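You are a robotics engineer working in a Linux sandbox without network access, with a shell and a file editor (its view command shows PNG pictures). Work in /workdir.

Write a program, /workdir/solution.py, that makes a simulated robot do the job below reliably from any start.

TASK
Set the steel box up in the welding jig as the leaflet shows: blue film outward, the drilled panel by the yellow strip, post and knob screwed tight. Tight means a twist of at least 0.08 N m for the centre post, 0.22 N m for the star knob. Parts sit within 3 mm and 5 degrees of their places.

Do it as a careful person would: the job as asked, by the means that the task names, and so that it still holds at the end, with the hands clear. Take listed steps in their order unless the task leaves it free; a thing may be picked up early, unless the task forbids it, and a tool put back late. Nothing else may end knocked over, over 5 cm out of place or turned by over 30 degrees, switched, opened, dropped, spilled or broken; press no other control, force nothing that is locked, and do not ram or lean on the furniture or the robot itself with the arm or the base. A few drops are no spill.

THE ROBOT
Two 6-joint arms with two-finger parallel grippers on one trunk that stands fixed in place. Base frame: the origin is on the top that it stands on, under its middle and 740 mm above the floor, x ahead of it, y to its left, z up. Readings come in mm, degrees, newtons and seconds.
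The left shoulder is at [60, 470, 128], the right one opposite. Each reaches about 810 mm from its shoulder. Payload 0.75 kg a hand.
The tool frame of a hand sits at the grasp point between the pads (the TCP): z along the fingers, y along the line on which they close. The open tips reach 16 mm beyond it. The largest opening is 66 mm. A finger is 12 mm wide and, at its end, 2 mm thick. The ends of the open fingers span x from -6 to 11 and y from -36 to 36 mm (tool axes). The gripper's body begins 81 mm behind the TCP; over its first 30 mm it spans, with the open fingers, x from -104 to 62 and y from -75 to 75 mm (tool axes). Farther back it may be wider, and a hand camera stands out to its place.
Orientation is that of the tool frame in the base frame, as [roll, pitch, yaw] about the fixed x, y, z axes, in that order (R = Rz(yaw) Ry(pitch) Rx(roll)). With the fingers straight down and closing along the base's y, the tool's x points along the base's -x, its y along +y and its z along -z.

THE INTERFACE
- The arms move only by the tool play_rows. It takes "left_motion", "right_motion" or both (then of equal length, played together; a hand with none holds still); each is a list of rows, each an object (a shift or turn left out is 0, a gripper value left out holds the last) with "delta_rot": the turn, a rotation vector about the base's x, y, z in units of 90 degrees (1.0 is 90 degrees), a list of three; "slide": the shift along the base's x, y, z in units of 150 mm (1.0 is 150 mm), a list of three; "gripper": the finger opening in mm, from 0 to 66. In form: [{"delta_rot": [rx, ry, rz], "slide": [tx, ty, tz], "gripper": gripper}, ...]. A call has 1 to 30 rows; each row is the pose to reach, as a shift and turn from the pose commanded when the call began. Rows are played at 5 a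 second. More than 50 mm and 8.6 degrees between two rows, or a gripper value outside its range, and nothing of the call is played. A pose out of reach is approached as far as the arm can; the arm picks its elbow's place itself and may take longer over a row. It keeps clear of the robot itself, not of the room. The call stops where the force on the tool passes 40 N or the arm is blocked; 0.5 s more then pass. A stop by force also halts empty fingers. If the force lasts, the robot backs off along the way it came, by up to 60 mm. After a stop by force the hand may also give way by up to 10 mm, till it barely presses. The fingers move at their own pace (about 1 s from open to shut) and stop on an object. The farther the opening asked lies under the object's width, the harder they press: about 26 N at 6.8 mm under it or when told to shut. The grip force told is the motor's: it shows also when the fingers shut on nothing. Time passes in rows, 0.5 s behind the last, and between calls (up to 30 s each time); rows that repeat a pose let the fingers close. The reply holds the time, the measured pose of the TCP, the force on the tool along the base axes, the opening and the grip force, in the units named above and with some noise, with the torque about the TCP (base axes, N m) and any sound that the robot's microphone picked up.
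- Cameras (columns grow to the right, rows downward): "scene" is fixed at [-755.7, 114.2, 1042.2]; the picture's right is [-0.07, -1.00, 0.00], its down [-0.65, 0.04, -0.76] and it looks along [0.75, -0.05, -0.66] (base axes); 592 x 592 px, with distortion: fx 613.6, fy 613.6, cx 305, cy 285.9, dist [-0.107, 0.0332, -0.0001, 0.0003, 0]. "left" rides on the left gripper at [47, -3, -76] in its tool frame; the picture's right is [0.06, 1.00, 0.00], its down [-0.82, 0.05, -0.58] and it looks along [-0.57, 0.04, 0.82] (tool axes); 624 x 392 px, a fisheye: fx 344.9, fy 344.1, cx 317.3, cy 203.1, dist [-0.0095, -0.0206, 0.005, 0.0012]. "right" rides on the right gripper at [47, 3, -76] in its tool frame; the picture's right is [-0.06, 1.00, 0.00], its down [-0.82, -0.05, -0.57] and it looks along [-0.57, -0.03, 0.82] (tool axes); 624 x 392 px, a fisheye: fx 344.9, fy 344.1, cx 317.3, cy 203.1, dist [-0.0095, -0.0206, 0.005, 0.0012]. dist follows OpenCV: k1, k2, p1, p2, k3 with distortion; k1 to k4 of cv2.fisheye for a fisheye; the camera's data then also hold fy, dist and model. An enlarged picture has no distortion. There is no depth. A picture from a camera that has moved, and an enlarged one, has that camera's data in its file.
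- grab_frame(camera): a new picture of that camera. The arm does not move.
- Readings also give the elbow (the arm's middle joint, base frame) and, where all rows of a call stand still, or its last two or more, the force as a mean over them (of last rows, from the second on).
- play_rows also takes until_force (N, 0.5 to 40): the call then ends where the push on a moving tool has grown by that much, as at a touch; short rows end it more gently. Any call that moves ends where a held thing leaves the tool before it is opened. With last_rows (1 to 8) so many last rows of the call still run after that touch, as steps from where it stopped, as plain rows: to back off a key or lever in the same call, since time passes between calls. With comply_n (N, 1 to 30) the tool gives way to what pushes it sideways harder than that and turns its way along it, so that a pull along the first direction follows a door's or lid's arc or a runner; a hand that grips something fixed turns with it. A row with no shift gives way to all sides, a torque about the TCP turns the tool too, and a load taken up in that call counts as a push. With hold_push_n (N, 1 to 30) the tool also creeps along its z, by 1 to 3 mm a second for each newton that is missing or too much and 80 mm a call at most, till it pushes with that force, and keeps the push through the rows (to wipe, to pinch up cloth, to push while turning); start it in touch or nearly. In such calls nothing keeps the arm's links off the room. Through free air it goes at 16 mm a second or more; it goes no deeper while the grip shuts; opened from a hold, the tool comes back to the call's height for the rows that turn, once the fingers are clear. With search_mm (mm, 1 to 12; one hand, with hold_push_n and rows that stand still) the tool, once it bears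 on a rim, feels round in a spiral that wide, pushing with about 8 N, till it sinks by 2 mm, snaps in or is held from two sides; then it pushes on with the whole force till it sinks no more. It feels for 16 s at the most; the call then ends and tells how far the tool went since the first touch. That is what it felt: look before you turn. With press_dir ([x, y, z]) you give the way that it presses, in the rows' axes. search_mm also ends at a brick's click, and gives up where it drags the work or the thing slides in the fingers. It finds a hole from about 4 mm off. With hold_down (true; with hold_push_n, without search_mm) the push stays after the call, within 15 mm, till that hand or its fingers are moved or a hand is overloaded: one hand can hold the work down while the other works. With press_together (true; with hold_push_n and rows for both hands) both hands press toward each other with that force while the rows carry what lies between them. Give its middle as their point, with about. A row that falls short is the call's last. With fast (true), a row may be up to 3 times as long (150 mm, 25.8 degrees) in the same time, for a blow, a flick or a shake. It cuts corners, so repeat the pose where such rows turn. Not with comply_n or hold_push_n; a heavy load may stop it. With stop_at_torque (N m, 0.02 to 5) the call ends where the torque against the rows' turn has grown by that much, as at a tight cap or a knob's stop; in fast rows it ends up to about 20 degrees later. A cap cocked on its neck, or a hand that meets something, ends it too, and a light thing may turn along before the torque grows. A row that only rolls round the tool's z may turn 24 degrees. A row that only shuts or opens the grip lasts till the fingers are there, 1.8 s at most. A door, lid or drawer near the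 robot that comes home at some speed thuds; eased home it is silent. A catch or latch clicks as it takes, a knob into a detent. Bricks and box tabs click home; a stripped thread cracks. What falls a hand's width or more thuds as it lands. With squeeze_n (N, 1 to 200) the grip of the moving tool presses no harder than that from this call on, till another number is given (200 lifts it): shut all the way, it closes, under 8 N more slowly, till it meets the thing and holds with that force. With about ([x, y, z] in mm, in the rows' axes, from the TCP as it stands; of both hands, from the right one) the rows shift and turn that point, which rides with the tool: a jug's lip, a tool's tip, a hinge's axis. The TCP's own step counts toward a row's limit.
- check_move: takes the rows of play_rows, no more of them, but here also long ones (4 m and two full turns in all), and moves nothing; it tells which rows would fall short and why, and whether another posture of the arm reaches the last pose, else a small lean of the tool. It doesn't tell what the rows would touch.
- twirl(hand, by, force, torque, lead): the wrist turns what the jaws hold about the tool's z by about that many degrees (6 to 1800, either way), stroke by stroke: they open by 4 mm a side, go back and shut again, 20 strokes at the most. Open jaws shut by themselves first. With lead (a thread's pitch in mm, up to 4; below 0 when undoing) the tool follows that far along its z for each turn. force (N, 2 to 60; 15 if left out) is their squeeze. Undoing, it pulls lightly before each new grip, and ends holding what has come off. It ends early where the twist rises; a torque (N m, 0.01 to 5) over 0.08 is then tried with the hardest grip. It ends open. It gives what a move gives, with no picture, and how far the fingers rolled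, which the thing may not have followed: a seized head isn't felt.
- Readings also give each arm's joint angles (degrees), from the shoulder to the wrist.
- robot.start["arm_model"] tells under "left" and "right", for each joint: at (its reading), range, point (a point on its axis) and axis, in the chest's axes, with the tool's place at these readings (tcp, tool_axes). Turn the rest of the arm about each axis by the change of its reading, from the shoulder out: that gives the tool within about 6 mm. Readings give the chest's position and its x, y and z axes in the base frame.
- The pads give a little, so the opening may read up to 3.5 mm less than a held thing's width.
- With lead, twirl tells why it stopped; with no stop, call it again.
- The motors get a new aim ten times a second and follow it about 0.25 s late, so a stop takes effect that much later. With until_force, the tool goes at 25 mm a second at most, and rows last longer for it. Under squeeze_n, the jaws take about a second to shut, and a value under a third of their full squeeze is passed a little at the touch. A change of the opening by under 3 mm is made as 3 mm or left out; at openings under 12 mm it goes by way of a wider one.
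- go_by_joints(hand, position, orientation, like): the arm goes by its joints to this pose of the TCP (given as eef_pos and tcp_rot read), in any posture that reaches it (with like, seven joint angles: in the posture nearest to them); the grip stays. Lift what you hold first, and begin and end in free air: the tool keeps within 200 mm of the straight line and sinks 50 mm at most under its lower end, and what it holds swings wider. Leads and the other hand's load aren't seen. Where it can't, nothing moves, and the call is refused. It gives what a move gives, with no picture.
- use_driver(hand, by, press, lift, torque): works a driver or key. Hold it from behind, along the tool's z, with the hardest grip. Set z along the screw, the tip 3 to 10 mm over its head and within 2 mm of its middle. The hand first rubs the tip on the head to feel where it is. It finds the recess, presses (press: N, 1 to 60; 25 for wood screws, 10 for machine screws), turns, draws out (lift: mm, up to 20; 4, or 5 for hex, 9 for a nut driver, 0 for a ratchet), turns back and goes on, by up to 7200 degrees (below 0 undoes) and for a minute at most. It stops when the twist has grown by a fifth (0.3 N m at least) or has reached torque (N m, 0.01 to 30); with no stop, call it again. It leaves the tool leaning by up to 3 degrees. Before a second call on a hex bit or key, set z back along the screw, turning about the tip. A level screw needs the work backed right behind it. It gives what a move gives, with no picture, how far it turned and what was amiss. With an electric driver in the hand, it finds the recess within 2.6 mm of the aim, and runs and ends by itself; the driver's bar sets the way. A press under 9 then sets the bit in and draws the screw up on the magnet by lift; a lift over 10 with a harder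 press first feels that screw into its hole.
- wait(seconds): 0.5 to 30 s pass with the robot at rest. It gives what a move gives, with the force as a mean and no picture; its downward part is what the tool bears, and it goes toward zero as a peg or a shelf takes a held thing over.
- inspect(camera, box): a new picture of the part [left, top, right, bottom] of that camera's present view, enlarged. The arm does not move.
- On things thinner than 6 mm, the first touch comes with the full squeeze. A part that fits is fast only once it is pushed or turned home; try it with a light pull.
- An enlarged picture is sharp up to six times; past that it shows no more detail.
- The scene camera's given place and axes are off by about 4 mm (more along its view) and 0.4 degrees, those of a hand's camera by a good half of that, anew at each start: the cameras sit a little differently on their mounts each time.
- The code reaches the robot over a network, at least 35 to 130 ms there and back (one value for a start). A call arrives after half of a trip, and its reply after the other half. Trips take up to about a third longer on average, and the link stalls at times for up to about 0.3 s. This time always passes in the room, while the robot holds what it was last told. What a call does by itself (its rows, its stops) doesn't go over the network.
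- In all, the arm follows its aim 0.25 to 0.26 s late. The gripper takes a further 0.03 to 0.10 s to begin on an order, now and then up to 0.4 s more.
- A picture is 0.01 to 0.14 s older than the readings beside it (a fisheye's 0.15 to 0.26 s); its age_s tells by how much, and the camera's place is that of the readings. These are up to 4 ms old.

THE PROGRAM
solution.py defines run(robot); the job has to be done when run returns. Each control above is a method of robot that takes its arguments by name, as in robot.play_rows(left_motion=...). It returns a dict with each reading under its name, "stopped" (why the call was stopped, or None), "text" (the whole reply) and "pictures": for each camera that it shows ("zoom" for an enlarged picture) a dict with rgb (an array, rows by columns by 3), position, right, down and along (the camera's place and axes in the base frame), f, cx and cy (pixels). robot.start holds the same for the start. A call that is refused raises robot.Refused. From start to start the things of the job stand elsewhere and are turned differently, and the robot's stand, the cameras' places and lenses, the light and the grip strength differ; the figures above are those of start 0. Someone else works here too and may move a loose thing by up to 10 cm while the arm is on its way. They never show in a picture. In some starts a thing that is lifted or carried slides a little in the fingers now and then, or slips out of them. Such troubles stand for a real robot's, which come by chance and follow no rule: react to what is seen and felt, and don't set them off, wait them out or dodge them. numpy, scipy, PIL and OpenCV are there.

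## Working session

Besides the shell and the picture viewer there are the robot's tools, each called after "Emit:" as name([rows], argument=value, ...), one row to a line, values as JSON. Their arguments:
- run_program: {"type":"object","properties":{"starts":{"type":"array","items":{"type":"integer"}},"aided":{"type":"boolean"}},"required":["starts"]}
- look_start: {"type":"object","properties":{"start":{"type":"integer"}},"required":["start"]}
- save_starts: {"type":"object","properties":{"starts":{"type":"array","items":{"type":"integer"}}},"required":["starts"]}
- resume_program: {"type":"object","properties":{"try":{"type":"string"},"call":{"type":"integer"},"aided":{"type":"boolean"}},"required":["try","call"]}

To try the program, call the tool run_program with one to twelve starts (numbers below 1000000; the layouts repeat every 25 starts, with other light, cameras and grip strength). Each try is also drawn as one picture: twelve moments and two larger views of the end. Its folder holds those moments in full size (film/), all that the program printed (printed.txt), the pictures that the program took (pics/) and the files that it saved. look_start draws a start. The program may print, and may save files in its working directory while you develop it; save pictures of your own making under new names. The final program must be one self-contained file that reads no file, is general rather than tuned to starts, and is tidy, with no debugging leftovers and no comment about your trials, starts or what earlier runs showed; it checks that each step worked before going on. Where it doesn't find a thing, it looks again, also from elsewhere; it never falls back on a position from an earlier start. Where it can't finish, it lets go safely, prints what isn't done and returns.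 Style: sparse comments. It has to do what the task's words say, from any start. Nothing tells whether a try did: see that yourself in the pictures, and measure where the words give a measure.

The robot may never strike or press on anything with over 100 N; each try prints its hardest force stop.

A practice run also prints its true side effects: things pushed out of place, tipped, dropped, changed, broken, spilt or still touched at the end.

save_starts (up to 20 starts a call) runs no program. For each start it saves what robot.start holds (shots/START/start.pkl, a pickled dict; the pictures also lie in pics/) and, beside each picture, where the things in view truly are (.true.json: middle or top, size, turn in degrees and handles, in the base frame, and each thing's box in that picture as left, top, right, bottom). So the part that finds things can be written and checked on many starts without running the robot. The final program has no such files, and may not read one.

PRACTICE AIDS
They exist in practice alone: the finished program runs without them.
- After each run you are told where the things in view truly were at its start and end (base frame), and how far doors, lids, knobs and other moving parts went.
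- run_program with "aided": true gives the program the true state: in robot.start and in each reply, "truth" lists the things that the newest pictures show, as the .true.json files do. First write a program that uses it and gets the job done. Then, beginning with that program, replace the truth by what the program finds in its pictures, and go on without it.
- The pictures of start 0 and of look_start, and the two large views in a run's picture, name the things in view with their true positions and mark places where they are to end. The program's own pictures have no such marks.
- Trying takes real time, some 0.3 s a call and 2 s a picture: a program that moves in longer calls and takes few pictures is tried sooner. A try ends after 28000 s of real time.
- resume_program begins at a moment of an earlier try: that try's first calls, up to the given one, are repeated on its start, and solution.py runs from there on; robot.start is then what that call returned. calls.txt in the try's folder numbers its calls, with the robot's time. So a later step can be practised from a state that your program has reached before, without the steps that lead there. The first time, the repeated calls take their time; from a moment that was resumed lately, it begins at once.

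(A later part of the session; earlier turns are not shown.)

Emit:
run_program(starts=[158,159,160,161,162,163,164,165,166,167], aided=true)

```text
start 158: the program ran to its end; ended at 1190 s after 759 calls; force stops 0; side effects: none; picture: runs/065_start158/film.png
truly, at the start (base frame, mm): slotted block middle [200.0, 377.0, 14.0], turned -157.0 degrees; drilled side panel middle [419.0, 539.0, 45.0], turned -46.0 degrees; slotted block middle [81.0, 80.0, 14.0], turned -74.0 degrees; short side panel middle [385.0, 507.0, 45.0], turned -46.0 degrees; slotted block middle [196.0, 28.0, 14.0], turned 174.0 degrees; long side panel middle [452.0, 571.0, 45.0], turned -46.0 degrees; slotted block middle [87.0, 219.0, 14.0], turned 34.0 degrees; short side panel middle [352.0, 475.0, 45.0], turned -46.0 degrees; purge ring middle [454.0, 156.0, 7.0], turned 145.0 degrees; top cover middle [123.0, -99.0, 15.0], turned -41.0 degrees; thrust washer middle [611.0, 647.0, 5.0], turned 130.0 degrees; centre post middle [624.0, 472.0, 70.0], turned -158.0 degrees; star knob middle [474.0, 370.0, 16.0], turned 124.0 degrees; panel rack middle [402.0, 523.0, 14.0], turned -136.0 degrees
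truly, at the end (base frame, mm): slotted block middle [359.0, 207.0, 30.0], turned 46.0 degrees; drilled side panel middle [279.0, 287.0, 56.0], turned -135.0 degrees; slotted block middle [377.0, 313.0, 30.0], turned 135.0 degrees; short side panel middle [369.0, 305.0, 56.0], turned 135.0 degrees; slotted block middle [271.0, 296.0, 30.0], turned -134.0 degrees; slotted block middle [253.0, 189.0, 30.0], turned -45.0 degrees; short side panel middle [261.0, 198.0, 56.0], turned -45.0 degrees; top cover middle [316.0, 251.0, 98.0], turned 45.0 degrees; thrust washer middle [315.0, 250.0, 118.0], turned 99.0 degrees; star knob middle [315.0, 251.0, 135.0], turned -3.0 degrees; leaflet middle [592.0, 66.0, 133.0], turned -134.0 degrees; panel rack middle [402.0, 523.0, 14.0], turned -136.0 degrees; peg board middle [555.0, 444.0, 12.0], turned -158.0 degrees
253 v24 TIGHT centre post 0.24
1186 v108 TIGHT star knob 0.37
1186 v108 DONE
real 967 s, sim 1190 s, cpu 138 s, peak 332 MB

start 159: the program ran to its end; ended at 1540 s after 1069 calls; force stops 0; side effects: none; picture: runs/065_start159/film.png
truly, at the start (base frame, mm): slotted block middle [109.0, -6.0, 14.0], turned -64.0 degrees; drilled side panel middle [485.0, 537.0, 45.0], turned -54.0 degrees; slotted block middle [131.0, 147.0, 14.0], turned -120.0 degrees; short side panel middle [448.0, 510.0, 45.0], turned -54.0 degrees; slotted block middle [127.0, 302.0, 14.0], turned -102.0 degrees; long side panel middle [522.0, 564.0, 45.0], turned -54.0 degrees; slotted block middle [344.0, 15.0, 14.0], turned -156.0 degrees; short side panel middle [411.0, 483.0, 45.0], turned -54.0 degrees; purge ring middle [502.0, 204.0, 7.0], turned 30.0 degrees; top cover middle [169.0, -145.0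, 15.0], turned -110.0 degrees; thrust washer middle [738.0, 320.0, 5.0], turned -77.0 degrees; centre post middle [717.0, 458.0, 70.0], turned -138.0 degrees; star knob middle [532.0, 289.0, 12.0], turned -135.0 degrees; leaflet middle [572.0, 41.0, 133.0], turned -135.0 degrees; panel rack middle [467.0, 524.0, 14.0], turned -144.0 degrees
truly, at the end (base frame, mm): slotted block middle [377.0, 313.0, 30.0], turned 135.0 degrees; drilled side panel middle [279.0, 287.0, 56.0], turned -136.0 degrees; slotted block middle [271.0, 295.0, 30.0], turned -135.0 degrees; short side panel middle [261.0, 198.0, 56.0], turned -45.0 degrees; slotted block middle [253.0, 189.0, 30.0], turned -45.0 degrees; slotted block middle [359.0, 207.0, 30.0], turned 46.0 degrees; short side panel middle [369.0, 305.0, 56.0], turned 135.0 degrees; top cover middle [316.0, 251.0, 98.0], turned -135.0 degrees; thrust washer middle [315.0, 251.0, 118.0], turned 179.0 degrees; centre post middle [315.0, 251.0, 75.0], turned 45.0 degrees; star knob middle [315.0, 251.0, 135.0], turned 57.0 degrees; leaflet middle [572.0, 41.0, 133.0], turned -135.0 degrees; panel rack middle [466.0, 524.0, 14.0], turned -143.0 degrees
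215 v26 TROUBLE the centre post does not go in
310 v34 TROUBLE the centre post does not go in
409 v42 TROUBLE the centre post does not go in
609 v50 TIGHT centre post 0.23
1000 v103 TROUBLE the short panel does not go home
1536 v142 TIGHT star knob 0.35
1536 v142 DONE
real 1165 s, sim 1540 s, cpu 164 s, peak 334 MB

start 160: the program ran to its end; ended at 1095 s after 765 calls; force stops 0; side effects: none; picture: runs/065_start160/film.png
truly, at the start (base frame, mm): slotted block middle [90.0, 65.0, 14.0], turned 49.0 degrees; drilled side panel middle [439.0, 519.0, 45.0], turned -48.0 degrees; slotted block middle [201.0, 1.0, 14.0], turned 142.0 degrees; short side panel middle [404.0, 488.0, 45.0], turned -48.0 degrees; slotted block middle [272.0, 41.0, 14.0], turned -33.0 degrees; long side panel middle [473.0, 549.0, 45.0], turned -48.0 degrees; slotted block middle [69.0, 210.0, 14.0], turned 13.0 degrees; short side panel middle [370.0, 458.0, 45.0], turned -48.0 degrees; purge ring middle [706.0, 315.0, 7.0], turned 18.0 degrees; top cover middle [144.0, -175.0, 15.0], turned 5.0 degrees; thrust washer middle [521.0, 610.0, 5.0], turned 76.0 degrees; centre post middle [626.0, 411.0, 70.0], turned -151.0 degrees; star knob middle [472.0, 338.0, 24.0], turned -165.0 degrees; panel rack middle [421.0, 504.0, 14.0], turned -138.0 degrees; peg board middle [560.0, 374.0, 12.0], turned -151.0 degrees; leaflet middle [503.0, 24.0, 133.0], turned -131.0 degrees
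truly, at the end (base frame, mm): slotted block middle [377.0, 313.0, 30.0], turned 136.0 degrees; drilled side panel middle [279.0, 287.0, 56.0], turned -136.0 degrees; slotted block middle [359.0, 206.0, 30.0], turned 46.0 degrees; short side panel middle [369.0, 305.0, 56.0], turned 135.0 degrees; slotted block middle [271.0, 295.0, 30.0], turned -136.0 degrees; slotted block middle [253.0, 189.0, 30.0], turned -44.0 degrees; short side panel middle [261.0, 197.0, 56.0], turned -44.0 degrees; top cover middle [315.0, 250.0, 98.0], turned 44.0 degrees; thrust washer middle [315.0, 250.0, 118.0], turned 14.0 degrees; centre post middle [315.0, 251.0, 75.0], turned 88.0 degrees; star knob middle [315.0, 251.0, 135.0], turned -64.0 degrees; leaflet middle [503.0, 24.0, 133.0], turned -131.0 degrees; panel rack middle [421.0, 504.0, 14.0], turned -139.0 degrees; peg board middle [560.0, 374.0, 12.0], turned -151.0 degrees
237 v24 TIGHT centre post 0.23
1091 v107 TIGHT star knob 0.37
1091 v107 DONE
real 848 s, sim 1095 s, cpu 91 s, peak 334 MB

start 161: the program ran to its end; ended at 1221 s after 840 calls; force stops 0; side effects: none; picture: runs/065_start161/film.png
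truly, at the start (base frame, mm): slotted block middle [404.0, 124.0, 14.0], turned 86.0 degrees; drilled side panel middle [526.0, 539.0, 45.0], turned -38.0 degrees; slotted block middle [80.0, 206.0, 14.0], turned -29.0 degrees; short side panel middle [498.0, 503.0, 45.0], turned -38.0 degrees; slotted block middle [159.0, 70.0, 14.0], turned -97.0 degrees; long side panel middle [555.0, 575.0, 45.0], turned -38.0 degrees; slotted block middle [289.0, -1.0, 14.0], turned -117.0 degrees; short side panel middle [469.0, 467.0, 45.0], turned -38.0 degrees; purge ring middle [755.0, 519.0, 7.0], turned 163.0 degrees; top cover middle [201.0, -185.0, 15.0], turned 136.0 degrees; thrust washer middle [761.0, 294.0, 5.0], turned 109.0 degrees; centre post middle [678.0, 468.0, 70.0], turned -133.0 degrees; star knob middle [482.0, 302.0, 12.0], turned 90.0 degrees; leaflet middle [540.0, 9.0, 133.0], turned -137.0 degrees
truly, at the end (base frame, mm): slotted block middle [253.0, 189.0, 30.0], turned -45.0 degrees; drilled side panel middle [279.0, 287.0, 56.0], turned -135.0 degrees; slotted block middle [377.0, 313.0, 30.0], turned 135.0 degrees; short side panel middle [369.0, 304.0, 56.0], turned 135.0 degrees; slotted block middle [271.0, 295.0, 30.0], turned -135.0 degrees; slotted block middle [359.0, 207.0, 30.0], turned 45.0 degrees; short side panel middle [261.0, 198.0, 56.0], turned -45.0 degrees; top cover middle [314.0, 253.0, 98.0], turned -135.0 degrees; thrust washer middle [315.0, 251.0, 118.0], turned 46.0 degrees; centre post middle [315.0, 251.0, 75.0], turned -102.0 degrees; star knob middle [315.0, 251.0, 135.0], turned -122.0 degrees; leaflet middle [540.0, 9.0, 133.0], turned -137.0 degrees; panel rack middle [512.0, 521.0, 14.0], turned -128.0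 degrees; peg board middle [626.0, 413.0, 12.0], turned -133.0 degrees
258 v24 TIGHT centre post 0.17
434 v43 TROUBLE the slotted block does not go home
762 v94 TROUBLE the cover does not go home
1217 v112 TIGHT star knob 0.37
1217 v112 DONE
real 860 s, sim 1221 s, cpu 82 s, peak 333 MB

start 162: the program ran to its end; ended at 1273 s after 907 calls; force stops 0; side effects: none; picture: runs/065_start162/film.png
truly, at the start (base frame, mm): slotted block middle [137.0, 131.0, 14.0], turned -161.0 degrees; drilled side panel middle [438.0, 542.0, 45.0], turned -41.0 degrees; slotted block middle [284.0, 20.0, 14.0], turned -66.0 degrees; short side panel middle [407.0, 507.0, 45.0], turned -41.0 degrees; slotted block middle [88.0, 291.0, 14.0], turned -76.0 degrees; long side panel middle [468.0, 577.0, 45.0], turned -41.0 degrees; slotted block middle [361.0, 73.0, 14.0], turned -148.0 degrees; short side panel middle [377.0, 473.0, 45.0], turned -41.0 degrees; purge ring middle [467.0, 316.0, 7.0], turned 141.0 degrees; top cover middle [225.0, -180.0, 15.0], turned 113.0 degrees; thrust washer middle [421.0, 398.0, 5.0], turned -126.0 degrees; centre post middle [684.0, 458.0, 70.0], turned -163.0 degrees; star knob middle [515.0, 428.0, 24.0], turned 0.0 degrees; panel rack middle [423.0, 525.0, 14.0], turned -131.0 degrees; peg board middle [612.0, 436.0, 12.0], turned -163.0 degrees
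truly, at the end (base frame, mm): slotted block middle [270.0, 296.0, 30.0], turned -135.0 degrees; drilled side panel middle [279.0, 288.0, 56.0], turned -135.0 degrees; slotted block middle [253.0, 189.0, 30.0], turned -44.0 degrees; short side panel middle [261.0, 197.0, 56.0], turned -45.0 degrees; slotted block middle [359.0, 207.0, 30.0], turned 45.0 degrees; short side panel middle [369.0, 305.0, 56.0], turned 135.0 degrees; top cover middle [316.0, 250.0, 98.0], turned 45.0 degrees; thrust washer middle [315.0, 251.0, 118.0], turned 134.0 degrees; centre post middle [315.0, 251.0, 75.0], turned -101.0 degrees; star knob middle [315.0, 251.0, 135.0], turned 124.0 degrees; leaflet middle [506.0, -6.0, 133.0], turned -129.0 degrees; panel rack middle [423.0, 525.0, 14.0], turned -131.0 degrees; peg board middle [614.0, 436.0, 12.0], turned -163.0 degrees
196 v26 TROUBLE the centre post does not go in
356 v32 TIGHT centre post 0.17
1270 v119 TIGHT star knob 0.37
1270 v119 DONE
real 1000 s, sim 1273 s, cpu 117 s, peak 333 MB

start 163: the program ran to its end; ended at 1415 s after 957 calls; force stops 0; side effects: none; picture: runs/065_start163/film.png
truly, at the start (base frame, mm): slotted block middle [170.0, 363.0, 14.0], turned 162.0 degrees; drilled side panel middle [437.0, 459.0, 45.0], turned -61.0 degrees; slotted block middle [227.0, -29.0, 14.0], turned -148.0 degrees; short side panel middle [397.0, 436.0, 45.0], turned -61.0 degrees; slotted block middle [402.0, 96.0, 14.0], turned 139.0 degrees; long side panel middle [478.0, 481.0, 45.0], turned -61.0 degrees; slotted block middle [105.0, 16.0, 14.0], turned -142.0 degrees; short side panel middle [357.0, 414.0, 45.0], turned -61.0 degrees; purge ring middle [675.0, 505.0, 7.0], turned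 -162.0 degrees; top cover middle [164.0, -167.0, 15.0], turned -73.0 degrees; thrust washer middle [518.0, 213.0, 5.0], turned -8.0 degrees; centre post middle [623.0, 441.0, 70.0], turned -117.0 degrees; star knob middle [643.0, 270.0, 12.0], turned 120.0 degrees; panel rack middle [417.0, 447.0, 14.0], turned -151.0 degrees; peg board middle [589.0, 374.0, 12.0], turned -117.0 degrees
truly, at the end (base frame, mm): slotted block middle [235.0, 260.0, 30.0], turned -135.0 degrees; drilled side panel middle [243.0, 252.0, 56.0], turned -135.0 degrees; slotted block middle [218.0, 154.0, 30.0], turned -45.0 degrees; short side panel middle [334.0, 269.0, 56.0], turned 135.0 degrees; slotted block middle [324.0, 172.0, 30.0], turned 45.0 degrees; slotted block middle [342.0, 277.0, 30.0], turned 135.0 degrees; short side panel middle [226.0, 163.0, 56.0], turned -45.0 degrees; purge ring middle [279.0, 215.0, 23.0], turned 16.0 degrees; top cover middle [278.0, 216.0, 98.0], turned -136.0 degrees; thrust washer middle [280.0, 216.0, 118.0], turned 127.0 degrees; centre post middle [279.0, 216.0, 75.0], turned 107.0 degrees; star knob middle [279.0, 216.0, 135.0], turned -121.0 degrees; leaflet middle [493.0, -34.0, 133.0], turned -135.0 degrees; panel rack middle [416.0, 447.0, 14.0], turned -151.0 degrees; peg board middle [589.0, 374.0, 12.0], turned -117.0 degrees
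246 v24 TIGHT centre post 0.22
357 v35 TROUBLE the arm was stopped on its way
542 v49 TROUBLE the arm was stopped on its way
696 v73 TROUBLE the arm was stopped on its way
925 v111 TROUBLE the arm was stopped on its way
977 v116 TROUBLE the arm was stopped
987 v120 TROUBLE not in place cover
1411 v139 TIGHT star knob 0.34
1411 v139 DONE
real 1033 s, sim 1415 s, cpu 144 s, peak 331 MB

start 164: the program ran to its end; ended at 1262 s after 832 calls; force stops 0; side effects: none; picture: runs/065_start164/film.png
truly, at the start (base frame, mm): slotted block middle [92.0, 177.0, 14.0], turned 32.0 degrees; drilled side panel middle [556.0, 481.0, 45.0], turned -48.0 degrees; slotted block middle [224.0, 49.0, 14.0], turned -84.0 degrees; short side panel middle [522.0, 451.0, 45.0], turned -48.0 degrees; slotted block middle [382.0, 70.0, 14.0], turned 18.0 degrees; long side panel middle [590.0, 512.0, 45.0], turned -48.0 degrees; slotted block middle [104.0, 86.0, 14.0], turned 16.0 degrees; short side panel middle [488.0, 420.0, 45.0], turned -48.0 degrees; purge ring middle [518.0, 297.0, 7.0], turned 7.0 degrees; top cover middle [238.0, -186.0, 15.0], turned -31.0 degrees; thrust washer middle [391.0, 501.0, 5.0], turned -149.0 degrees; centre post middle [721.0, 456.0, 70.0], turned -107.0 degrees; star knob middle [756.0, 289.0, 12.0], turned 72.0 degrees; panel rack middle [539.0, 466.0, 14.0], turned -138.0 degrees
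truly, at the end (base frame, mm): slotted block middle [253.0, 189.0, 30.0], turned -45.0 degrees; drilled side panel middle [279.0, 287.0, 56.0], turned -135.0 degrees; short side panel middle [368.0, 304.0, 56.0], turned 135.0 degrees; slotted block middle [271.0, 295.0, 30.0], turned -135.0 degrees; long side panel middle [350.0, 215.0, 56.0], turned 45.0 degrees; slotted block middle [359.0, 207.0, 30.0], turned 45.0 degrees; short side panel middle [260.0, 197.0, 56.0], turned -45.0 degrees; purge ring middle [315.0, 251.0, 23.0], turned -157.0 degrees; top cover middle [314.0, 250.0, 98.0], turned 44.0 degrees; thrust washer middle [314.0, 252.0, 118.0], turned -75.0 degrees; centre post middle [315.0, 251.0, 75.0], turned 122.0 degrees; star knob middle [315.0, 251.0, 135.0], turned 105.0 degrees; leaflet middle [564.0, 25.0, 133.0], turned -134.0 degrees; panel rack middle [539.0, 466.0, 14.0], turned -138.0 degrees
273 v24 TIGHT centre post 0.13
1258 v108 TIGHT star knob 0.41
1258 v108 DONE
real 976 s, sim 1262 s, cpu 134 s, peak 332 MB

start 165: the program ran to its end; ended at 1161 s after 808 calls; force stops 0; side effects: none; picture: runs/065_start165/film.png
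truly, at the start (base frame, mm): slotted block middle [47.0, 140.0, 14.0], turned 110.0 degrees; drilled side panel middle [503.0, 448.0, 45.0], turned -30.0 degrees; slotted block middle [80.0, 251.0, 14.0], turned 75.0 degrees; short side panel middle [480.0, 409.0, 45.0], turned -30.0 degrees; slotted block middle [413.0, 125.0, 14.0], turned -41.0 degrees; long side panel middle [526.0, 488.0, 45.0], turned -30.0 degrees; slotted block middle [325.0, 14.0, 14.0], turned -179.0 degrees; short side panel middle [457.0, 369.0, 45.0], turned -30.0 degrees; purge ring middle [743.0, 483.0, 7.0], turned 102.0 degrees; top cover middle [218.0, -127.0, 15.0], turned -88.0 degrees; thrust washer middle [529.0, 285.0, 5.0], turned 143.0 degrees; centre post middle [735.0, 419.0, 70.0], turned -151.0 degrees; star knob middle [558.0, 230.0, 12.0], turned -78.0 degrees; panel rack middle [492.0, 428.0, 14.0], turned -120.0 degrees
truly, at the end (base frame, mm): slotted block middle [359.0, 207.0, 30.0], turned 46.0 degrees; drilled side panel middle [279.0, 288.0, 56.0], turned -136.0 degrees; slotted block middle [377.0, 313.0, 30.0], turned 135.0 degrees; short side panel middle [261.0, 198.0, 56.0], turned -45.0 degrees; slotted block middle [271.0, 295.0, 30.0], turned -135.0 degrees; slotted block middle [253.0, 189.0, 30.0], turned -45.0 degrees; short side panel middle [369.0, 304.0, 56.0], turned 135.0 degrees; top cover middle [314.0, 250.0, 98.0], turned 44.0 degrees; thrust washer middle [314.0, 251.0, 118.0], turned -158.0 degrees; centre post middle [315.0, 251.0, 75.0], turned -91.0 degrees; star knob middle [315.0, 251.0, 135.0], turned 114.0 degrees; panel rack middle [492.0, 428.0, 14.0], turned -120.0 degrees; leaflet middle [552.0, 7.0, 133.0], turned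 -135.0 degrees
270 v24 TIGHT centre post 0.16
674 v85 TROUBLE the short panel does not go home
1157 v111 TIGHT star knob 0.36
1157 v111 DONE
real 882 s, sim 1161 s, cpu 97 s, peak 333 MB

start 166: the program ran to its end; ended at 1084 s after 737 calls; force stops 0; side effects: none; picture: runs/065_start166/film.png
truly, at the start (base frame, mm): slotted block middle [36.0, 238.0, 14.0], turned -102.0 degrees; drilled side panel middle [475.0, 572.0, 45.0], turned -37.0 degrees; slotted block middle [396.0, 188.0, 14.0], turned 123.0 degrees; short side panel middle [447.0, 535.0, 45.0], turned -37.0 degrees; slotted block middle [241.0, 81.0, 14.0], turned 0.0 degrees; long side panel middle [502.0, 608.0, 45.0], turned -37.0 degrees; slotted block middle [113.0, 161.0, 14.0], turned 100.0 degrees; short side panel middle [420.0, 498.0, 45.0], turned -37.0 degrees; purge ring middle [513.0, 271.0, 13.0], turned 127.0 degrees; top cover middle [166.0, -172.0, 15.0], turned -67.0 degrees; thrust washer middle [727.0, 433.0, 5.0], turned -26.0 degrees; centre post middle [602.0, 445.0, 70.0], turned -126.0 degrees; star knob middle [459.0, 313.0, 15.0], turned 23.0 degrees; leaflet middle [495.0, 44.0, 133.0], turned -137.0 degrees; peg board middle [558.0, 384.0, 12.0], turned -126.0 degrees; panel rack middle [461.0, 553.0, 14.0], turned -127.0 degrees
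truly, at the end (base frame, mm): slotted block middle [341.0, 348.0, 30.0], turned 135.0 degrees; drilled side panel middle [243.0, 323.0, 56.0], turned -136.0 degrees; slotted block middle [235.0, 331.0, 30.0], turned -135.0 degrees; slotted block middle [217.0, 224.0, 30.0], turned -45.0 degrees; slotted block middle [323.0, 242.0, 30.0], turned 46.0 degrees; short side panel middle [333.0, 340.0, 56.0], turned 135.0 degrees; top cover middle [280.0, 287.0, 98.0], turned -135.0 degrees; thrust washer middle [279.0, 287.0, 118.0], turned -120.0 degrees; centre post middle [279.0, 286.0, 75.0], turned -112.0 degrees; star knob middle [279.0, 286.0, 135.0], turned 66.0 degrees; leaflet middle [495.0, 44.0, 133.0], turned -137.0 degrees; peg board middle [557.0, 384.0, 12.0], turned -126.0 degrees; panel rack middle [461.0, 553.0, 14.0], turned -127.0 degrees
264 v23 TIGHT centre post 0.13
1081 v103 TIGHT star knob 0.35
1081 v103 DONE
real 897 s, sim 1084 s, cpu 114 s, peak 322 MB

start 167: the program ran to its end; ended at 1272 s after 852 calls; force stops 0; side effects: none; picture: runs/065_start167/film.png
truly, at the start (base frame, mm): slotted block middle [95.0, 178.0, 14.0], turned -44.0 degrees; drilled side panel middle [477.0, 472.0, 45.0], turned -31.0 degrees; slotted block middle [251.0, 17.0, 14.0], turned -115.0 degrees; short side panel middle [453.0, 433.0, 45.0], turned -31.0 degrees; slotted block middle [202.0, 78.0, 14.0], turned -41.0 degrees; long side panel middle [500.0, 512.0, 45.0], turned -31.0 degrees; slotted block middle [115.0, 14.0, 14.0], turned -58.0 degrees; short side panel middle [429.0, 393.0, 45.0], turned -31.0 degrees; purge ring middle [663.0, 273.0, 7.0], turned -152.0 degrees; top cover middle [278.0, -169.0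, 15.0], turned -25.0 degrees; thrust washer middle [780.0, 228.0, 5.0], turned 59.0 degrees; centre post middle [656.0, 429.0, 70.0], turned -127.0 degrees; panel rack middle [465.0, 453.0, 14.0], turned -121.0 degrees; peg board middle [611.0, 370.0, 12.0], turned -127.0 degrees
truly, at the end (base frame, mm): drilled side panel middle [279.0, 287.0, 56.0], turned -135.0 degrees; slotted block middle [271.0, 296.0, 30.0], turned -135.0 degrees; short side panel middle [261.0, 197.0, 56.0], turned -45.0 degrees; slotted block middle [359.0, 207.0, 30.0], turned 46.0 degrees; slotted block middle [252.0, 189.0, 30.0], turned -45.0 degrees; short side panel middle [369.0, 305.0, 56.0], turned 135.0 degrees; top cover middle [316.0, 251.0, 98.0], turned 45.0 degrees; thrust washer middle [315.0, 251.0, 118.0], turned 70.0 degrees; centre post middle [315.0, 251.0, 75.0], turned 98.0 degrees; star knob middle [315.0, 251.0, 135.0], turned -2.0 degrees; leaflet middle [517.0, 50.0, 133.0], turned -135.0 degrees; panel rack middle [465.0, 452.0, 14.0], turned -121.0 degrees; peg board middle [610.0, 370.0, 12.0], turned -127.0 degrees
260 v24 TIGHT centre post 0.26
493 v45 TROUBLE the slotted block was missed
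1269 v112 TIGHT star knob 0.36
1269 v112 DONE
real 1051 s, sim 1272 s, cpu 187 s, peak 333 MB
```

```bash
cd /workdir; awk '$1>120 && $1<620' runs/065_start159/say.txt | grep -v "review\|learn" | cut -c1-150 | head -150
```

```text
123 v20 anchor 0.87 319 [-0.1 -0.7 -0.0 0.0 0.1 -0.0]
123 v20 in hand centre post 0.75 83 [2.0 -0.5 2.1 1.3 1.9 0.5]
134 v21 anchor 0.85 291 [-0.1 -0.6 0.4 0.1 0.0 0.1]
134 v21 in hand centre post 0.71 79 [0.1 -0.1 0.1 -0.1 0.1 -0.0]
143 v21 at gate 7 0 0 [-0.5 0.2 -0.8 0.1 0.4 0.3]
144 v21 creep 5.30 13.54 [-0.9 -0.5 -5.8 -0.5 0.1 -0.3]
146 v22 anchor 0.89 305 [0.1 -0.7 -0.1 0.1 0.0 -0.1]
146 v22 in hand centre post 0.76 87 [0.0 0.6 -0.0 -0.0 0.1 -0.3]
156 v22 at gate 7 0 0 [-0.9 1.2 -0.2 -0.4 -0.2 0.0]
157 v22 creep 5.54 12.06 [-0.0 0.5 -6.0 0.4 0.5 -0.0]
159 v23 anchor 0.89 305 [0.0 -0.5 -0.3 0.1 0.1 0.3]
159 v23 in hand centre post 0.76 84 [0.1 -0.1 0.0 -0.2 0.1 -0.1]
159 v23 at gate 7 0 0.90 [-0.2 -0.0 -0.2 0.3 0.7 0.1]
162 v23 creep 5.96 15.73 [-1.5 0.1 -6.2 -0.3 0.7 -0.0]
169 v24 anchor 0.90 307 [-0.7 -0.6 0.1 0.1 0.1 0.0]
169 v24 in hand centre post 0.83 89 [-0.0 0.6 -0.1 -0.4 -0.1 -0.1]
175 v24 at gate 7 0 -0.90 [-0.1 0.3 -0.6 -0.8 0.1 0.1]
176 v24 creep 5.47 14.36 [-0.7 0.8 -5.8 -1.1 0.2 -0.2]
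182 v25 anchor 0.89 301 [-0.2 -0.9 0.1 0.1 0.0 -0.0]
182 v25 in hand centre post 0.80 84 [0.0 -0.1 -0.0 -0.0 -0.0 -0.0]
191 v25 at gate 7 1.20 0 [-1.4 1.5 -0.1 0.3 0.2 0.1]
193 v25 creep 5.62 9.95 [-0.4 0.5 -5.8 -0.2 -0.2 -0.2]
202 v26 anchor 0.86 291 [-0.3 -1.1 -0.0 0.1 0.1 0.0]
202 v26 in hand centre post 0.79 84 [-0.0 -1.2 -0.3 0.7 -0.2 0.3]
212 v26 at gate 7 -1.20 0 [1.2 -1.1 -1.0 -1.2 -0.6 -0.4]
213 v26 creep 0.01 2.25 [-1.3 2.2 -1.7 -0.8 -0.2 -0.1]
214 v26 creep 7.35 12.88 [-1.7 2.4 -6.1 -0.3 0.5 0.2]
215 v26 TROUBLE the centre post does not go in
216 v26 recover 14.50 True
218 v27 in hand centre post 0.66 71 [0.1 -0.1 -0.1 0.3 -0.0 0.1]
218 v27 go 1
220 v28 anchor 0.88 314 [-0.2 -0.8 0.1 0.1 0.1 -0.1]
220 v28 in hand centre post 0.75 79 [-0.0 -0.0 -0.1 -0.0 -0.1 -0.0]
224 v29 anchor 0.89 304 [-0.3 -0.7 -0.2 0.1 0.0 0.1]
224 v29 in hand centre post 0.77 81 [-0.0 -0.0 0.0 0.0 0.0 0.0]
226 v29 at gate 7 0 0 [0.1 0.0 -0.3 -0.1 -0.1 0.1]
227 v29 creep 5.65 15.81 [-0.6 0.2 -6.3 -0.7 0.1 -0.2]
237 v30 anchor 0.86 293 [-0.2 -0.9 0.2 0.1 0.1 -0.0]
237 v30 in hand centre post 0.79 86 [-0.1 0.0 0.1 0.5 -0.1 -0.1]
244 v30 at gate 7 0 0 [0.2 0.0 -0.4 -1.1 -0.6 0.0]
245 v30 creep 6.13 14.28 [-0.3 1.4 -6.1 0.2 0.5 0.1]
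254 v31 anchor 0.87 300 [-0.3 -0.9 0.0 0.1 0.0 -0.0]
254 v31 in hand centre post 0.73 80 [-0.0 0.1 -0.0 -0.1 0.0 -0.0]
259 v31 at gate 7 0 0.90 [-0.3 0.2 -0.5 -0.4 0.4 0.1]
260 v31 creep 6.17 12.84 [-0.9 0.0 -6.0 -0.7 0.5 -0.2]
270 v32 anchor 0.86 294 [-0.2 -0.9 0.1 0.1 0.1 -0.0]
270 v32 in hand centre post 0.73 80 [0.0 -0.1 -0.0 0.1 -0.1 0.0]
278 v32 at gate 7 0 -0.90 [0.5 0.1 -0.4 0.0 -0.3 -0.1]
279 v32 creep 6.05 12.94 [-0.7 0.7 -6.0 -0.3 0.0 -0.1]
288 v33 anchor 0.87 300 [-0.1 -0.7 0.0 0.1 0.0 0.0]
288 v33 in hand centre post 0.69 73 [0.0 0.1 0.0 -0.3 -0.0 -0.1]
288 v33 at gate 7 1.20 0 [0.0 -0.2 -1.0 -0.1 -0.2 -0.2]
290 v33 creep 5.72 11.13 [-1.1 0.3 -6.1 -0.6 0.0 -0.1]
298 v34 anchor 0.85 295 [-0.1 -0.8 -0.0 0.1 0.0 0.1]
298 v34 in hand centre post 0.73 78 [0.0 0.1 -0.0 -0.1 0.0 -0.0]
308 v34 at gate 7 -1.20 0 [0.5 -1.0 -0.7 -1.4 -0.1 0.1]
309 v34 creep 6.06 13.28 [0.2 -0.3 -5.9 0.0 1.0 0.3]
310 v34 TROUBLE the centre post does not go in
311 v34 recover 14.90 True
313 v35 in hand centre post 0.73 80 [-0.0 -0.1 -0.1 0.6 -0.1 -0.1]
313 v35 go 1
315 v36 anchor 0.88 308 [-0.1 -0.8 -0.1 0.1 0.0 -0.0]
315 v36 in hand centre post 0.77 82 [0.0 0.1 -0.1 -0.2 0.0 -0.1]
324 v37 anchor 0.86 294 [0.1 -0.6 -0.2 0.1 0.0 -0.1]
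324 v37 in hand centre post 0.74 78 [-0.1 -0.1 -0.0 -0.1 -0.1 -0.0]
331 v37 at gate 7 0 0 [0.4 -0.3 -0.9 -0.0 -0.1 0.0]
332 v37 creep 5.81 14.82 [-0.7 0.2 -6.2 -0.4 0.1 -0.4]
336 v38 anchor 0.87 298 [-0.4 -0.9 0.2 0.1 0.0 -0.0]
336 v38 in hand centre post 0.79 86 [0.0 -0.1 -0.0 0.4 -0.0 0.2]
344 v38 at gate 7 0 0 [0.1 -0.3 -0.3 -0.2 -0.0 0.1]
345 v38 creep 5.65 10.42 [-1.1 1.1 -5.9 -0.3 0.3 -0.4]
353 v39 anchor 0.86 297 [-0.4 -0.8 -0.1 0.1 0.0 -0.0]
353 v39 in hand centre post 0.74 77 [0.1 0.1 0.0 -0.4 -0.0 -0.2]
357 v39 at gate 7 0 0.90 [-0.2 0.0 -1.1 -0.6 0.1 -0.0]
358 v39 creep 0.99 2.96 [-0.5 0.2 -1.1 -0.9 0.0 -0.3]
359 v39 creep 5.94 11.54 [-0.8 0.5 -5.9 -1.2 0.2 -0.4]
364 v40 anchor 0.84 285 [0.1 -0.2 0.0 0.1 0.0 0.2]
364 v40 in hand centre post 0.76 81 [-0.0 0.1 -0.1 0.1 -0.0 0.0]
370 v40 at gate 7 0 -0.90 [-0.1 -0.3 -0.9 -0.0 0.2 0.0]
371 v40 creep 5.74 14.62 [-0.9 -0.2 -5.9 -0.5 0.1 -0.4]
375 v41 anchor 0.88 301 [0.0 -0.5 0.0 0.1 0.1 0.1]
375 v41 in hand centre post 0.75 82 [-0.0 -0.1 -0.1 0.3 -0.0 0.1]
385 v41 at gate 7 1.20 0 [-0.2 1.1 -0.6 -0.5 -0.6 0.2]
386 v41 creep 6.17 11.23 [-0.4 0.5 -6.3 0.6 0.4 0.3]
396 v42 anchor 0.85 290 [-0.7 -0.4 0.2 0.1 0.2 0.3]
396 v42 in hand centre post 0.74 77 [0.2 0.1 0.1 -0.4 0.1 -0.2]
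405 v42 at gate 7 -1.20 0 [-0.8 0.2 -1.3 -0.0 1.0 0.1]
407 v42 creep 1.56 1.31 [-0.4 0.2 -1.0 -0.4 0.7 -0.4]
408 v42 creep 6.19 11.74 [-0.5 0.4 -5.8 -0.6 0.5 -0.5]
409 v42 TROUBLE the centre post does not go in
410 v42 recover 14.90 True
412 v43 in hand centre post 0.77 80 [0.0 0.2 0.0 -0.2 0.1 -0.1]
412 v43 go 2
418 v44 in hand centre post 0.74 67 [-1.7 0.3 -0.6 -0.4 -1.7 -0.2]
422 v44 creep 1.48 2.60 [1.7 -0.3 -0.9 -0.5 -0.3 -0.3]
423 v44 creep 2.17 4.45 [-1.1 0.3 -2.8 -0.5 0.2 -0.4]
424 v44 creep 2.62 4.92 [-1.2 0.3 -2.8 -0.5 0.2 -0.4]
425 v44 creep 2.66 3.09 [-1.1 0.3 -2.7 -0.4 0.2 -0.4]
426 v44 creep 2.34 4.15 [-0.9 0.2 -2.7 -0.5 -0.0 -0.4]
428 v44 creep 3.29 2.55 [-0.7 0.2 -2.7 -0.5 -0.1 -0.4]
429 v44 creep 3.22 3.54 [-0.8 0.2 -2.7 -0.5 -0.2 -0.4]
430 v44 creep 3.28 1.54 [-0.8 0.2 -2.8 -0.5 -0.2 -0.4]
435 v44 plan centre post(469,368,57.3 t1 y0) cost 1.0 width 16 opening 32 lean 0  [-14.6 29.4 86.6 0.7 61.0 132.9]
435 v44 go 3
444 v45 creep -0.76 0.26 [1.5 -0.3 1.0 -0.4 -1.8 -0.5]
446 v45 creep 0.13 0.37 [0.4 -0.1 -0.8 -0.1 -0.6 -0.5]
446 v45 at grip [0.4 -0.1 -0.8 -0.1 -0.6 -0.5]
447 v45 gripped 14.50 [-0.2 -0.0 -0.2 -0.0 -0.4 -0.2]
448 v45 lifted [0.0 0.1 -0.0 0.0 -0.2 -0.1] 14.50
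448 v45 go 2
452 v46 anchor 0.88 274 [-0.3 -0.9 -0.0 0.0 0.0 0.0]
452 v46 in hand centre post 0.65 199 [-0.3 -0.1 0.3 -0.3 -0.2 0.0]
455 v47 anchor 0.90 274 [-0.2 -0.6 -0.0 0.0 0.0 0.0]
455 v47 in hand centre post 0.63 194 [-0.0 0.1 0.1 -0.0 0.1 -0.0]
460 v47 at gate 7 0 0 [-0.4 -0.1 0.1 -0.2 0.0 0.2]
461 v47 creep 1.00 2.54 [-0.2 0.5 -1.3 -0.5 -0.6 -0.0]
463 v47 creep -0.14 3.62 [1.4 -1.1 -0.3 -1.1 -1.2 -0.0]
463 v48 anchor 0.86 261 [-0.1 -1.2 -0.0 0.0 0.0 -0.0]
463 v48 in hand centre post 0.65 201 [0.1 -0.3 -0.1 -1.2 0.1 0.0]
463 v48 landed -0.70 [0.0 -0.1 -0.6 -0.4 -0.1 0.0]
468 v49 anchor 0.90 328 [-0.3 -0.7 0.2 0.0 0.1 0.0]
468 v49 check centre post 1 0.70 272 [-0.1 -0.1 0.0 -0.2 -0.1 -0.0] loose 0.70 271 [-0.1 -0.1 0.4 -0.2 -0.3 -0.0]
468 v49 MOUNTED centre post
468 v49 go 3
503 v49 rolled True 124.96 0.03 14.50 [0.7 -0.1 0.8 -0.5 -0.6 0.0] [([315.0, 251.0, 77.0], 132.0, 0)]
504 v49 opened 805.98 0.00 [([315.0, 251.0, 77.0], 132.0, 0)]
527 v49 rolled True 124.84 0.01 14.50 [0.6 -0.1 1.2 -0.4 -0.3 0.2] [([315.0, 251.0, 76.0], -109.0, 0)]
528 v49 opened 566.21 0.00 [([315.0, 251.0, 76.0], -109.0, 0)]
551 v49 rolled True 125.03 -0.01 14.50 [0.1 -0.3 1.1 -0.4 -0.2 0.2] [([315.0, 251.0, 75.0], 12.0, 0)]
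553 v49 opened 325.96 0.00 [([315.0, 251.0, 75.0], 12.0, 0)]
573 v49 rolled True 125.05 0.04 14.50 [0.8 -0.2 1.3 -0.4 -0.3 0.2] [([315.0, 251.0, 75.0], 132.0, 0)]
574 v49 opened 85.96 0.00 [([315.0, 251.0, 75.0], 132.0, 0)]
591 v49 REPLY stopped in row 12 (left hand): the torque grew by the amount asked; the commanded pose is now the measured one stopped in row 12 (left h
591 v49 rolled False -29.85 0.08 14.50 [1.0 -0.4 -0.5 -0.4 -0.4 0.1] [([315.0, 251.0, 74.0], 47.0, 0)]
594 v49 wrench -24.33 0.20 14.50 [([315.0, 251.0, 74.0], 45.0, 0)]
598 v49 wrench -18.24 0.18 14.50 [([315.0, 251.0, 74.0], 45.0, 0)]
601 v49 wrench -12.54 0.18 14.50 [([315.0, 251.0, 74.0], 45.0, 0)]
604 v49 wrench -6.91 0.28 14.50 [([315.0, 251.0, 74.0], 45.0, 0)]
606 v49 opened -22.01 0.23 [([315.0, 251.0, 74.0], 45.0, 0)]
609 v50 anchor 0.87 304 [-0.7 -1.3 -0.2 0.0 0.1 0.0]
609 v50 check centre post 1 0.82 307 [0.0 -0.5 0.3 -0.1 -0.2 0.0] loose 0.79 304 [0.1 -0.7 2.0 0.2 -0.1 -0.0]
609 v50 TIGHT centre post 0.23
609 v50 plan purge ring(492,204,6.4 t0 y-0) cost 4.7 width 42 opening 58 lean 37  [-20.1 38.3 90.2 -51.1 36.9 90.3]
609 v50 go 1
```

```bash
cd /workdir; grep -B4 -A3 "TROUBLE the arm" runs/065_start163/say.txt | cut -c1-420; sed -n '/^class Arm/,$p' src/g_arm.py
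```

```text
352 v35 gripped 17.40 [-0.4 0.3 0.1 0.8 -0.6 -0.4]
354 v35 lifted [-0.7 -1.1 1.2 -0.1 0.1 0.0] 17.40
354 v35 go 3
357 v35 REPLY stopped in row 8 (left hand): the held thing left the tool; the commanded pose is now the measured one heard: thud | stopped in row 8 (left hand): the held thing left the tool; the commanded pose is now the measured one
357 v35 TROUBLE the arm was stopped on its way
359 v35 recover 27.90 False
361 v35 go 1
   TRUTH slotted block [398.0 36.0 21.0] y36 t90
--
538 v49 gripped 55.50 [-0.2 0.1 -0.4 -0.2 0.4 -0.1]
539 v49 lifted [0.1 -0.3 0.7 0.1 0.3 -0.2] 55.50
539 v49 go 2
542 v49 REPLY stopped in row 6 (left hand): the held thing left the tool; the commanded pose is now the measured one stopped in row 6 (left hand): the held thing left the tool; the commanded pose is now the measured one
542 v49 TROUBLE the arm was stopped on its way
545 v49 recover 66.00 False
549 v49 go 1
   TRUTH slotted block [390.0 101.0 14.0] y129 t0
--
692 v73 gripped 1.60 [-0.3 -0.1 0.5 -0.0 -0.5 -0.2]
694 v73 lifted [-1.4 -0.3 0.3 -0.1 0.3 -0.3] 1.60
694 v73 go 3
696 v73 REPLY stopped in row 5 (left hand): the held thing left the tool; the commanded pose is now the measured one stopped in row 5 (left hand): the held thing left the tool; the commanded pose is now the measured one
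696 v73 TROUBLE the arm was stopped on its way
698 v73 recover 12.10 False
701 v73 go 1
   TRUTH long side panel [454.0 466.0 29.0] y-61 t90
--
922 v111 gripped 22.90 [-0.6 0.5 -0.7 0.1 0.1 -0.2]
923 v111 lifted [0.3 0.1 2.0 0.0 0.1 -0.4] 22.90
923 v111 go 2
925 v111 REPLY stopped in row 6 (left hand): the held thing left the tool; the commanded pose is now the measured one stopped in row 6 (left hand): the held thing left the tool; the commanded pose is now the measured one
925 v111 TROUBLE the arm was stopped on its way
928 v111 recover 34.10 False
930 v111 go 1
   TRUTH top cover [162.0 -158.0 15.0] y-71 t0
--
   HELD top cover [278.0 216.0 156.0] y-136 t1
975 v116 anchor 0.00 0 [0.0 -0.0 0.0 0.0 0.0 0.0]
975 v116 in hand cover 0.98 204 [-3.6 -0.2 6.4 -0.5 0.6 1.1]
977 v116 REPLY stopped in row 3 (left hand): the held thing left the tool; the commanded pose is now the measured one stopped in row 3 (left hand): the held thing left the tool; the commanded pose is now the measured one
977 v116 TROUBLE the arm was stopped
980 v116 recover 34.10 False
   TRUTH top cover [280.0 216.0 106.0] y-139 t0
984 v117 anchor 0.87 463 [-0.7 0.6 0.2 -0.0 0.1 0.1]
class Arm:
    """One arm, steered in joint space with its droop and friction taken into account."""

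    DROOP = vec(0, 0.16, 0.16, 0.75, 0.5, 0)
    BAND = vec(0.27, 0.19, 0.45, 0.08, 0.08, 0)
    SCATTER = vec(0.14, 0.16, 0.2, 0.1, 0.1, 0.1)
    LEEWAY = vec(0.15, 1, 1, 1.5, 1.5, 0.6)

    def __init__(self, robot, side):
        self.robot, self.side, self.mirror = robot, side, 1 if side == "left" else -1
        self.shoulder = vec(*robot.start["arm_model"][side]["point"][0][:2], 0) + vec(*robot.start["chest position"])
        self.model = Calibration(self.shoulder)
        self.load, self.lens, self.warmth = 0.0, None, None
        self.note(robot.start)
        self.guess_aim()

    def note(self, reply):
        self.reply = reply
        said = {k[len(self.side) + 1:]: v for k, v in reply.items() if k.startswith(self.side + "_")}
        self.read = pose(said["eef_pos"], Rotation.from_euler("xyz", said["tcp_rot"], degrees=True).as_matrix())
        self.angles, self.opening = said["joint angles"], said["opening"]
        self.force = said["force"] + Z * 9.81 * self.load
        self.twist = -float(self.read[:3, 2] @ said["moment"])
        self.q = backward(self.read, self.shoulder, clamp=True)

    def guess_aim(self):
        """Estimate the commanded pose, after a call that moved it by itself."""
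        self.bias, self.way, self.goal = np.zeros(6), np.zeros(6), self.q
        self.aim, self.sure = self.command(self.q, 0), False

    def fix_aim(self):
        """In free air, give the robot a commanded pose that is known exactly."""
        if not self.sure:
            self.guess_aim()
            try:
                self.note(self.robot.go_by_joints(
                    hand=self.side, position=self.aim[:3, 3].tolist(), like=self.angles,
                    orientation=Rotation.from_matrix(self.aim[:3, :3]).as_euler("xyz", degrees=True).tolist()))
                self.sure = not self.reply["stopped"]
            except self.robot.Refused:
                pass

    @property
    def T(self):
        return self.model.tool(self.q, self.load)

    def afield(self, bearing, distance):
        """The point of the table that lies so far from the shoulder; the right arm's bearings are mirrored."""
        return self.shoulder * (1, 1, 0) + rz(bearing * self.mirror) @ X * distance

    def slack(self, q):
        """By how many degrees a posture keeps within the joints' limits."""
        if q is None:
            return -1e3
        q = q * (self.mirror, 1, 1, 1, 1, 1)
        return float(np.minimum(q - LOW, HIGH - q).min())

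    def joints(self, T):
        q = self.model.joints(T, self.load)
        if self.slack(q) < -1.5:
            raise Trouble("a pose is out of reach")
        return q

    def command(self, q, way):
        band = self.BAND + vec(0, 0.075, 0, 0, 0, 0) * abs(self.model.torques(q, self.load))
        return forward(q - self.DROOP * self.model.torques(q, 1.4 * self.load) - self.bias + way * band, self.shoulder)

    def rows(self, aims):
        rows, last = [], 0 * Z
        for T in aims:
            turn = rotvec(T[:3, :3] @ self.aim[:3, :3].T)
            last = min(turn, turn - 360 * unit(turn), key=lambda r: norm(r - last))
            rows.append({"slide": ((T[:3, 3] - self.aim[:3, 3]) / 150).tolist(), "delta_rot": (last / 90).tolist()})
        return rows

    def send(self, aims, grip=None, **options):
        """Play commanded poses; False if the robot stopped them."""
        steps, last = [], self.aim
        for T in aims:
            far, turn = gap(T, last)
            n = max(1, math.ceil(far / 49), math.ceil(turn / 8.5))
            steps += [blend(last, T, (i + 1) / n) for i in range(n)]
            last = T
        for i in range(0, len(steps), 30):
            rows = self.rows(steps[i:i + 30])
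            if grip is not None:
                for row in rows:
                    row["gripper"] = float(np.clip(grip, 0, 66))
            try:
                self.note(self.robot.play_rows(**{self.side + "_motion": rows}, **options))
            except self.robot.Refused as refusal:
                say('REFUSED', refusal, loud=True)  #dev
                return False
            self.aim = steps[i + len(rows) - 1]
            if self.reply["stopped"] or "out of reach" in self.reply["text"]:
                self.guess_aim()
                return False
        return True

    def allows(self, corners):
        """Whether the robot would go through these postures without meeting itself, even if folded a little more."""
        n, corners = 28 // len(corners), [q + (0, 0, 1.2 * (q[2] > 120), 0, 0, 0) for q in corners]
        path = [q for a, b in zip([self.q] + corners, corners) for q in np.linspace(a, b, n + 1)[1:]]
        rows = self.rows([self.command(q, 0) for q in path])
        try:
            text = self.robot.check_move(**{self.side + "_motion": rows})["text"]
            if "fall short" in text: say('CHECK', text[:300], *corners)  #dev
            return "fall short" not in text
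        except self.robot.Refused:
            return True

    def follow(self, path, grip=None, learn=0.0, exact=False, rest=1, **options):
        """Go through these readings, one a row; a share of what is missed corrects the later commands."""
        aims, last, start, before = [], self.goal, self.goal, self.q
        for q in path:
            self.way = np.where(np.abs(q - last) > 0.02, np.sign(q - last), self.way)
            aims.append(self.command(q, self.way))
            last = q
        # The robot passes over very small changes of the command; a slight roll makes it take them up.
        aims += [aims[-1] @ pose(R=rz(1.2))] * exact + aims[-1:] * rest
        self.goal = last
        if not self.send(aims, grip, **options):
            return False
        moved = (np.abs(last - start) > 0.02) | (np.abs(self.q - before) > 0.25) | (np.arange(6) > 2)
        # An almost straight elbow comes to rest anywhere, and its neighbours make up for it.
        miss = self.q - last
        straight = np.clip(1.5 - last[2] / 40, 0, 1)
        miss += miss[2] * straight * vec(0, 0.5, -1, 0, 0.5 * math.cos(math.radians(last[3])), 0)
        self.bias = np.clip(self.bias + learn * moved * miss, -self.LEEWAY, self.LEEWAY)
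        return gap(self.read, forward(last, self.shoulder))[0] < 30

    def miss(self, T, point, step=0):
        now = self.model.tool(self.q + step, self.load)
        return np.concatenate([apply(T, point) - apply(now, point), rotvec(T[:3, :3] @ now[:3, :3].T)])

    def nudge(self, T, point, within, rows=1, free=True):
        """A small step toward a pose that stirs as few joints as will do, since each that moves adds scatter."""
        joints, now = self.model.frames(self.q, np.zeros(6))
        axes = np.array([R @ axis for (_, R), axis in zip(joints, AXES)])
        J = np.hstack([np.radians(np.cross(axes, apply(now, point) - [p for p, _ in joints])), axes]).T
        options = []
        for k in range(56, 64):
            stirred, step = k >> np.arange(6) & 1, np.zeros(6)
            used = J * stirred / vec(*within)[:, None]
            for _ in range(2):
                pull = used.T @ (self.miss(T, point, step) / within) - 0.2 * step
                step += np.linalg.solve(used.T @ used + 0.2 * np.eye(6), pull)
            cost = norm(self.miss(T, point, step) / within) ** 2 + norm(used * self.SCATTER) ** 2
            options.append((cost, k, step, stirred))
        step, stirred = min(options)[2:]
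        self.way = np.sign(step)
        self.goal = np.where(stirred, self.q, np.clip(self.goal, self.q - 0.1, self.q + 0.1))
        path = [self.goal + step * (i + 1) / rows for i in range(rows)]
        return self.follow(path, learn=0.5 * free, exact=rows == 1)

    def creep(self, T, point, within):
        """A short stroke toward a pose; False if something holds the point back."""
        start = apply(self.T, point)
        if not self.nudge(T, point, within, rows=2, free=False):
            raise Trouble("the arm was stopped")
        meant = apply(self.model.tool(self.goal, self.load), point)
        way = unit(meant - start)
        say('creep', (meant - apply(self.T, point)) @ way, -self.force @ way, self.miss(T, point))  #dev
        return (meant - apply(self.T, point)) @ way < 2.8 or -self.force @ way < 6.5

    def settle(self, T, point=0 * Z, within=(0.4, 0.4, 1.2, 0.8, 0.8, 0.6), tries=7):
        """Bring a point of the tool to its place within so many mm and degrees."""
        for k in range(tries):
            miss = np.abs(self.miss(T, point) / within)
            if max(norm(miss[:2]), miss.max()) < 1 + 0.1 * k:
                break
            far, turn = gap(self.T, T)
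            if not (self.line(T) if far > 7 or turn > 1.5 else self.nudge(T, point, within)):
                raise Trouble("the arm was stopped")

    def line(self, T, step=12.0, **options):
        start = self.T
        far, turn = gap(start, T)
        n = max(1, math.ceil(far / step), math.ceil(turn / 6))
        self.goal = self.q
        return self.follow([self.joints(blend(start, T, (i + 1) / n)) for i in range(n)], **options)

    def sweep(self, corners, grip=None, pace=1.0):
        """Go from corner to corner in joint space, easing in and out."""
        path, last = [], self.q
        for q in corners:
            poses = [forward(last + (q - last) * s, self.shoulder) for s in np.linspace(0, 1, 7)]
            rows = 6 * max(max(far / 44, turn / 8) for far, turn in map(gap, poses, poses[1:])) / pace
            if rows > 0.05:
                speed = np.concatenate([[0.4], np.ones(max(0, math.ceil(rows - 0.8))), [0.4]])
                path += [last + (q - last) * s for s in np.cumsum(speed) / speed.sum()]
            last = q
        self.goal, self.bias = self.q, self.bias * 0.7
        if not self.follow(path or [last], grip, rest=2):
            raise Trouble("the arm was stopped on its way")

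    def grip(self, opening, squeeze=200):
        self.send([self.aim] * 3, opening, squeeze_n=squeeze)
        return self.opening

    @property
    def rolled(self):
        return backward(self.aim, self.shoulder, clamp=True)[5]

    def roll(self, to, **options):
        """Turn the last joint alone; False if the robot stopped it."""
        turn = to - self.rolled
        n = math.ceil(abs(turn) / 8.4)
        self.goal = vec(*self.goal[:5], to)
        return self.send([self.aim @ pose(R=rz(turn * min(1, (i + 1) / n))) for i in range(n + 1)], **options)

    def mean_twist(self, count=3):
        """The torque with which the hand turns what it holds clockwise."""
        twists = []
        for _ in range(count):
            self.note(self.robot.wait(seconds=0.5))
            twists.append(self.twist)
        return float(np.mean(twists))

    def look(self, centre=None, radius=0.0):
        """A picture from the hand, enlarged round a ball if one is given."""
        if centre is None:
            view = View(self.robot.grab_frame(camera=self.side)["pictures"][self.side])
        else:
            wide = self.lens
            p = apply(inv(self.T @ self.model.camera(wide.given)), centre)
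            half = float(np.clip(wide.f[0] * radius / norm(p), 52, 190))
            c = np.clip(wide.pixels(p), half, vec(wide.w, wide.h) - half - 1)
            box = [int(v) for v in (*(c - half), *(c + half))]
            view = View(self.robot.inspect(camera=self.side, box=box)["pictures"]["zoom"])
        view.given = inv(self.read) @ view.T
        if self.lens:
            view.given[:3, 3] = self.lens.given[:3, 3]
        view.q, view.tool, view.warmth = self.q, self.T, self.warmth
        view.T = view.tool @ self.model.camera(view.given)
        view.mask_fingers(view.tool, self.opening + 1.2 * (self.load > 0))
        if centre is None:
            self.lens = view
        return view
```

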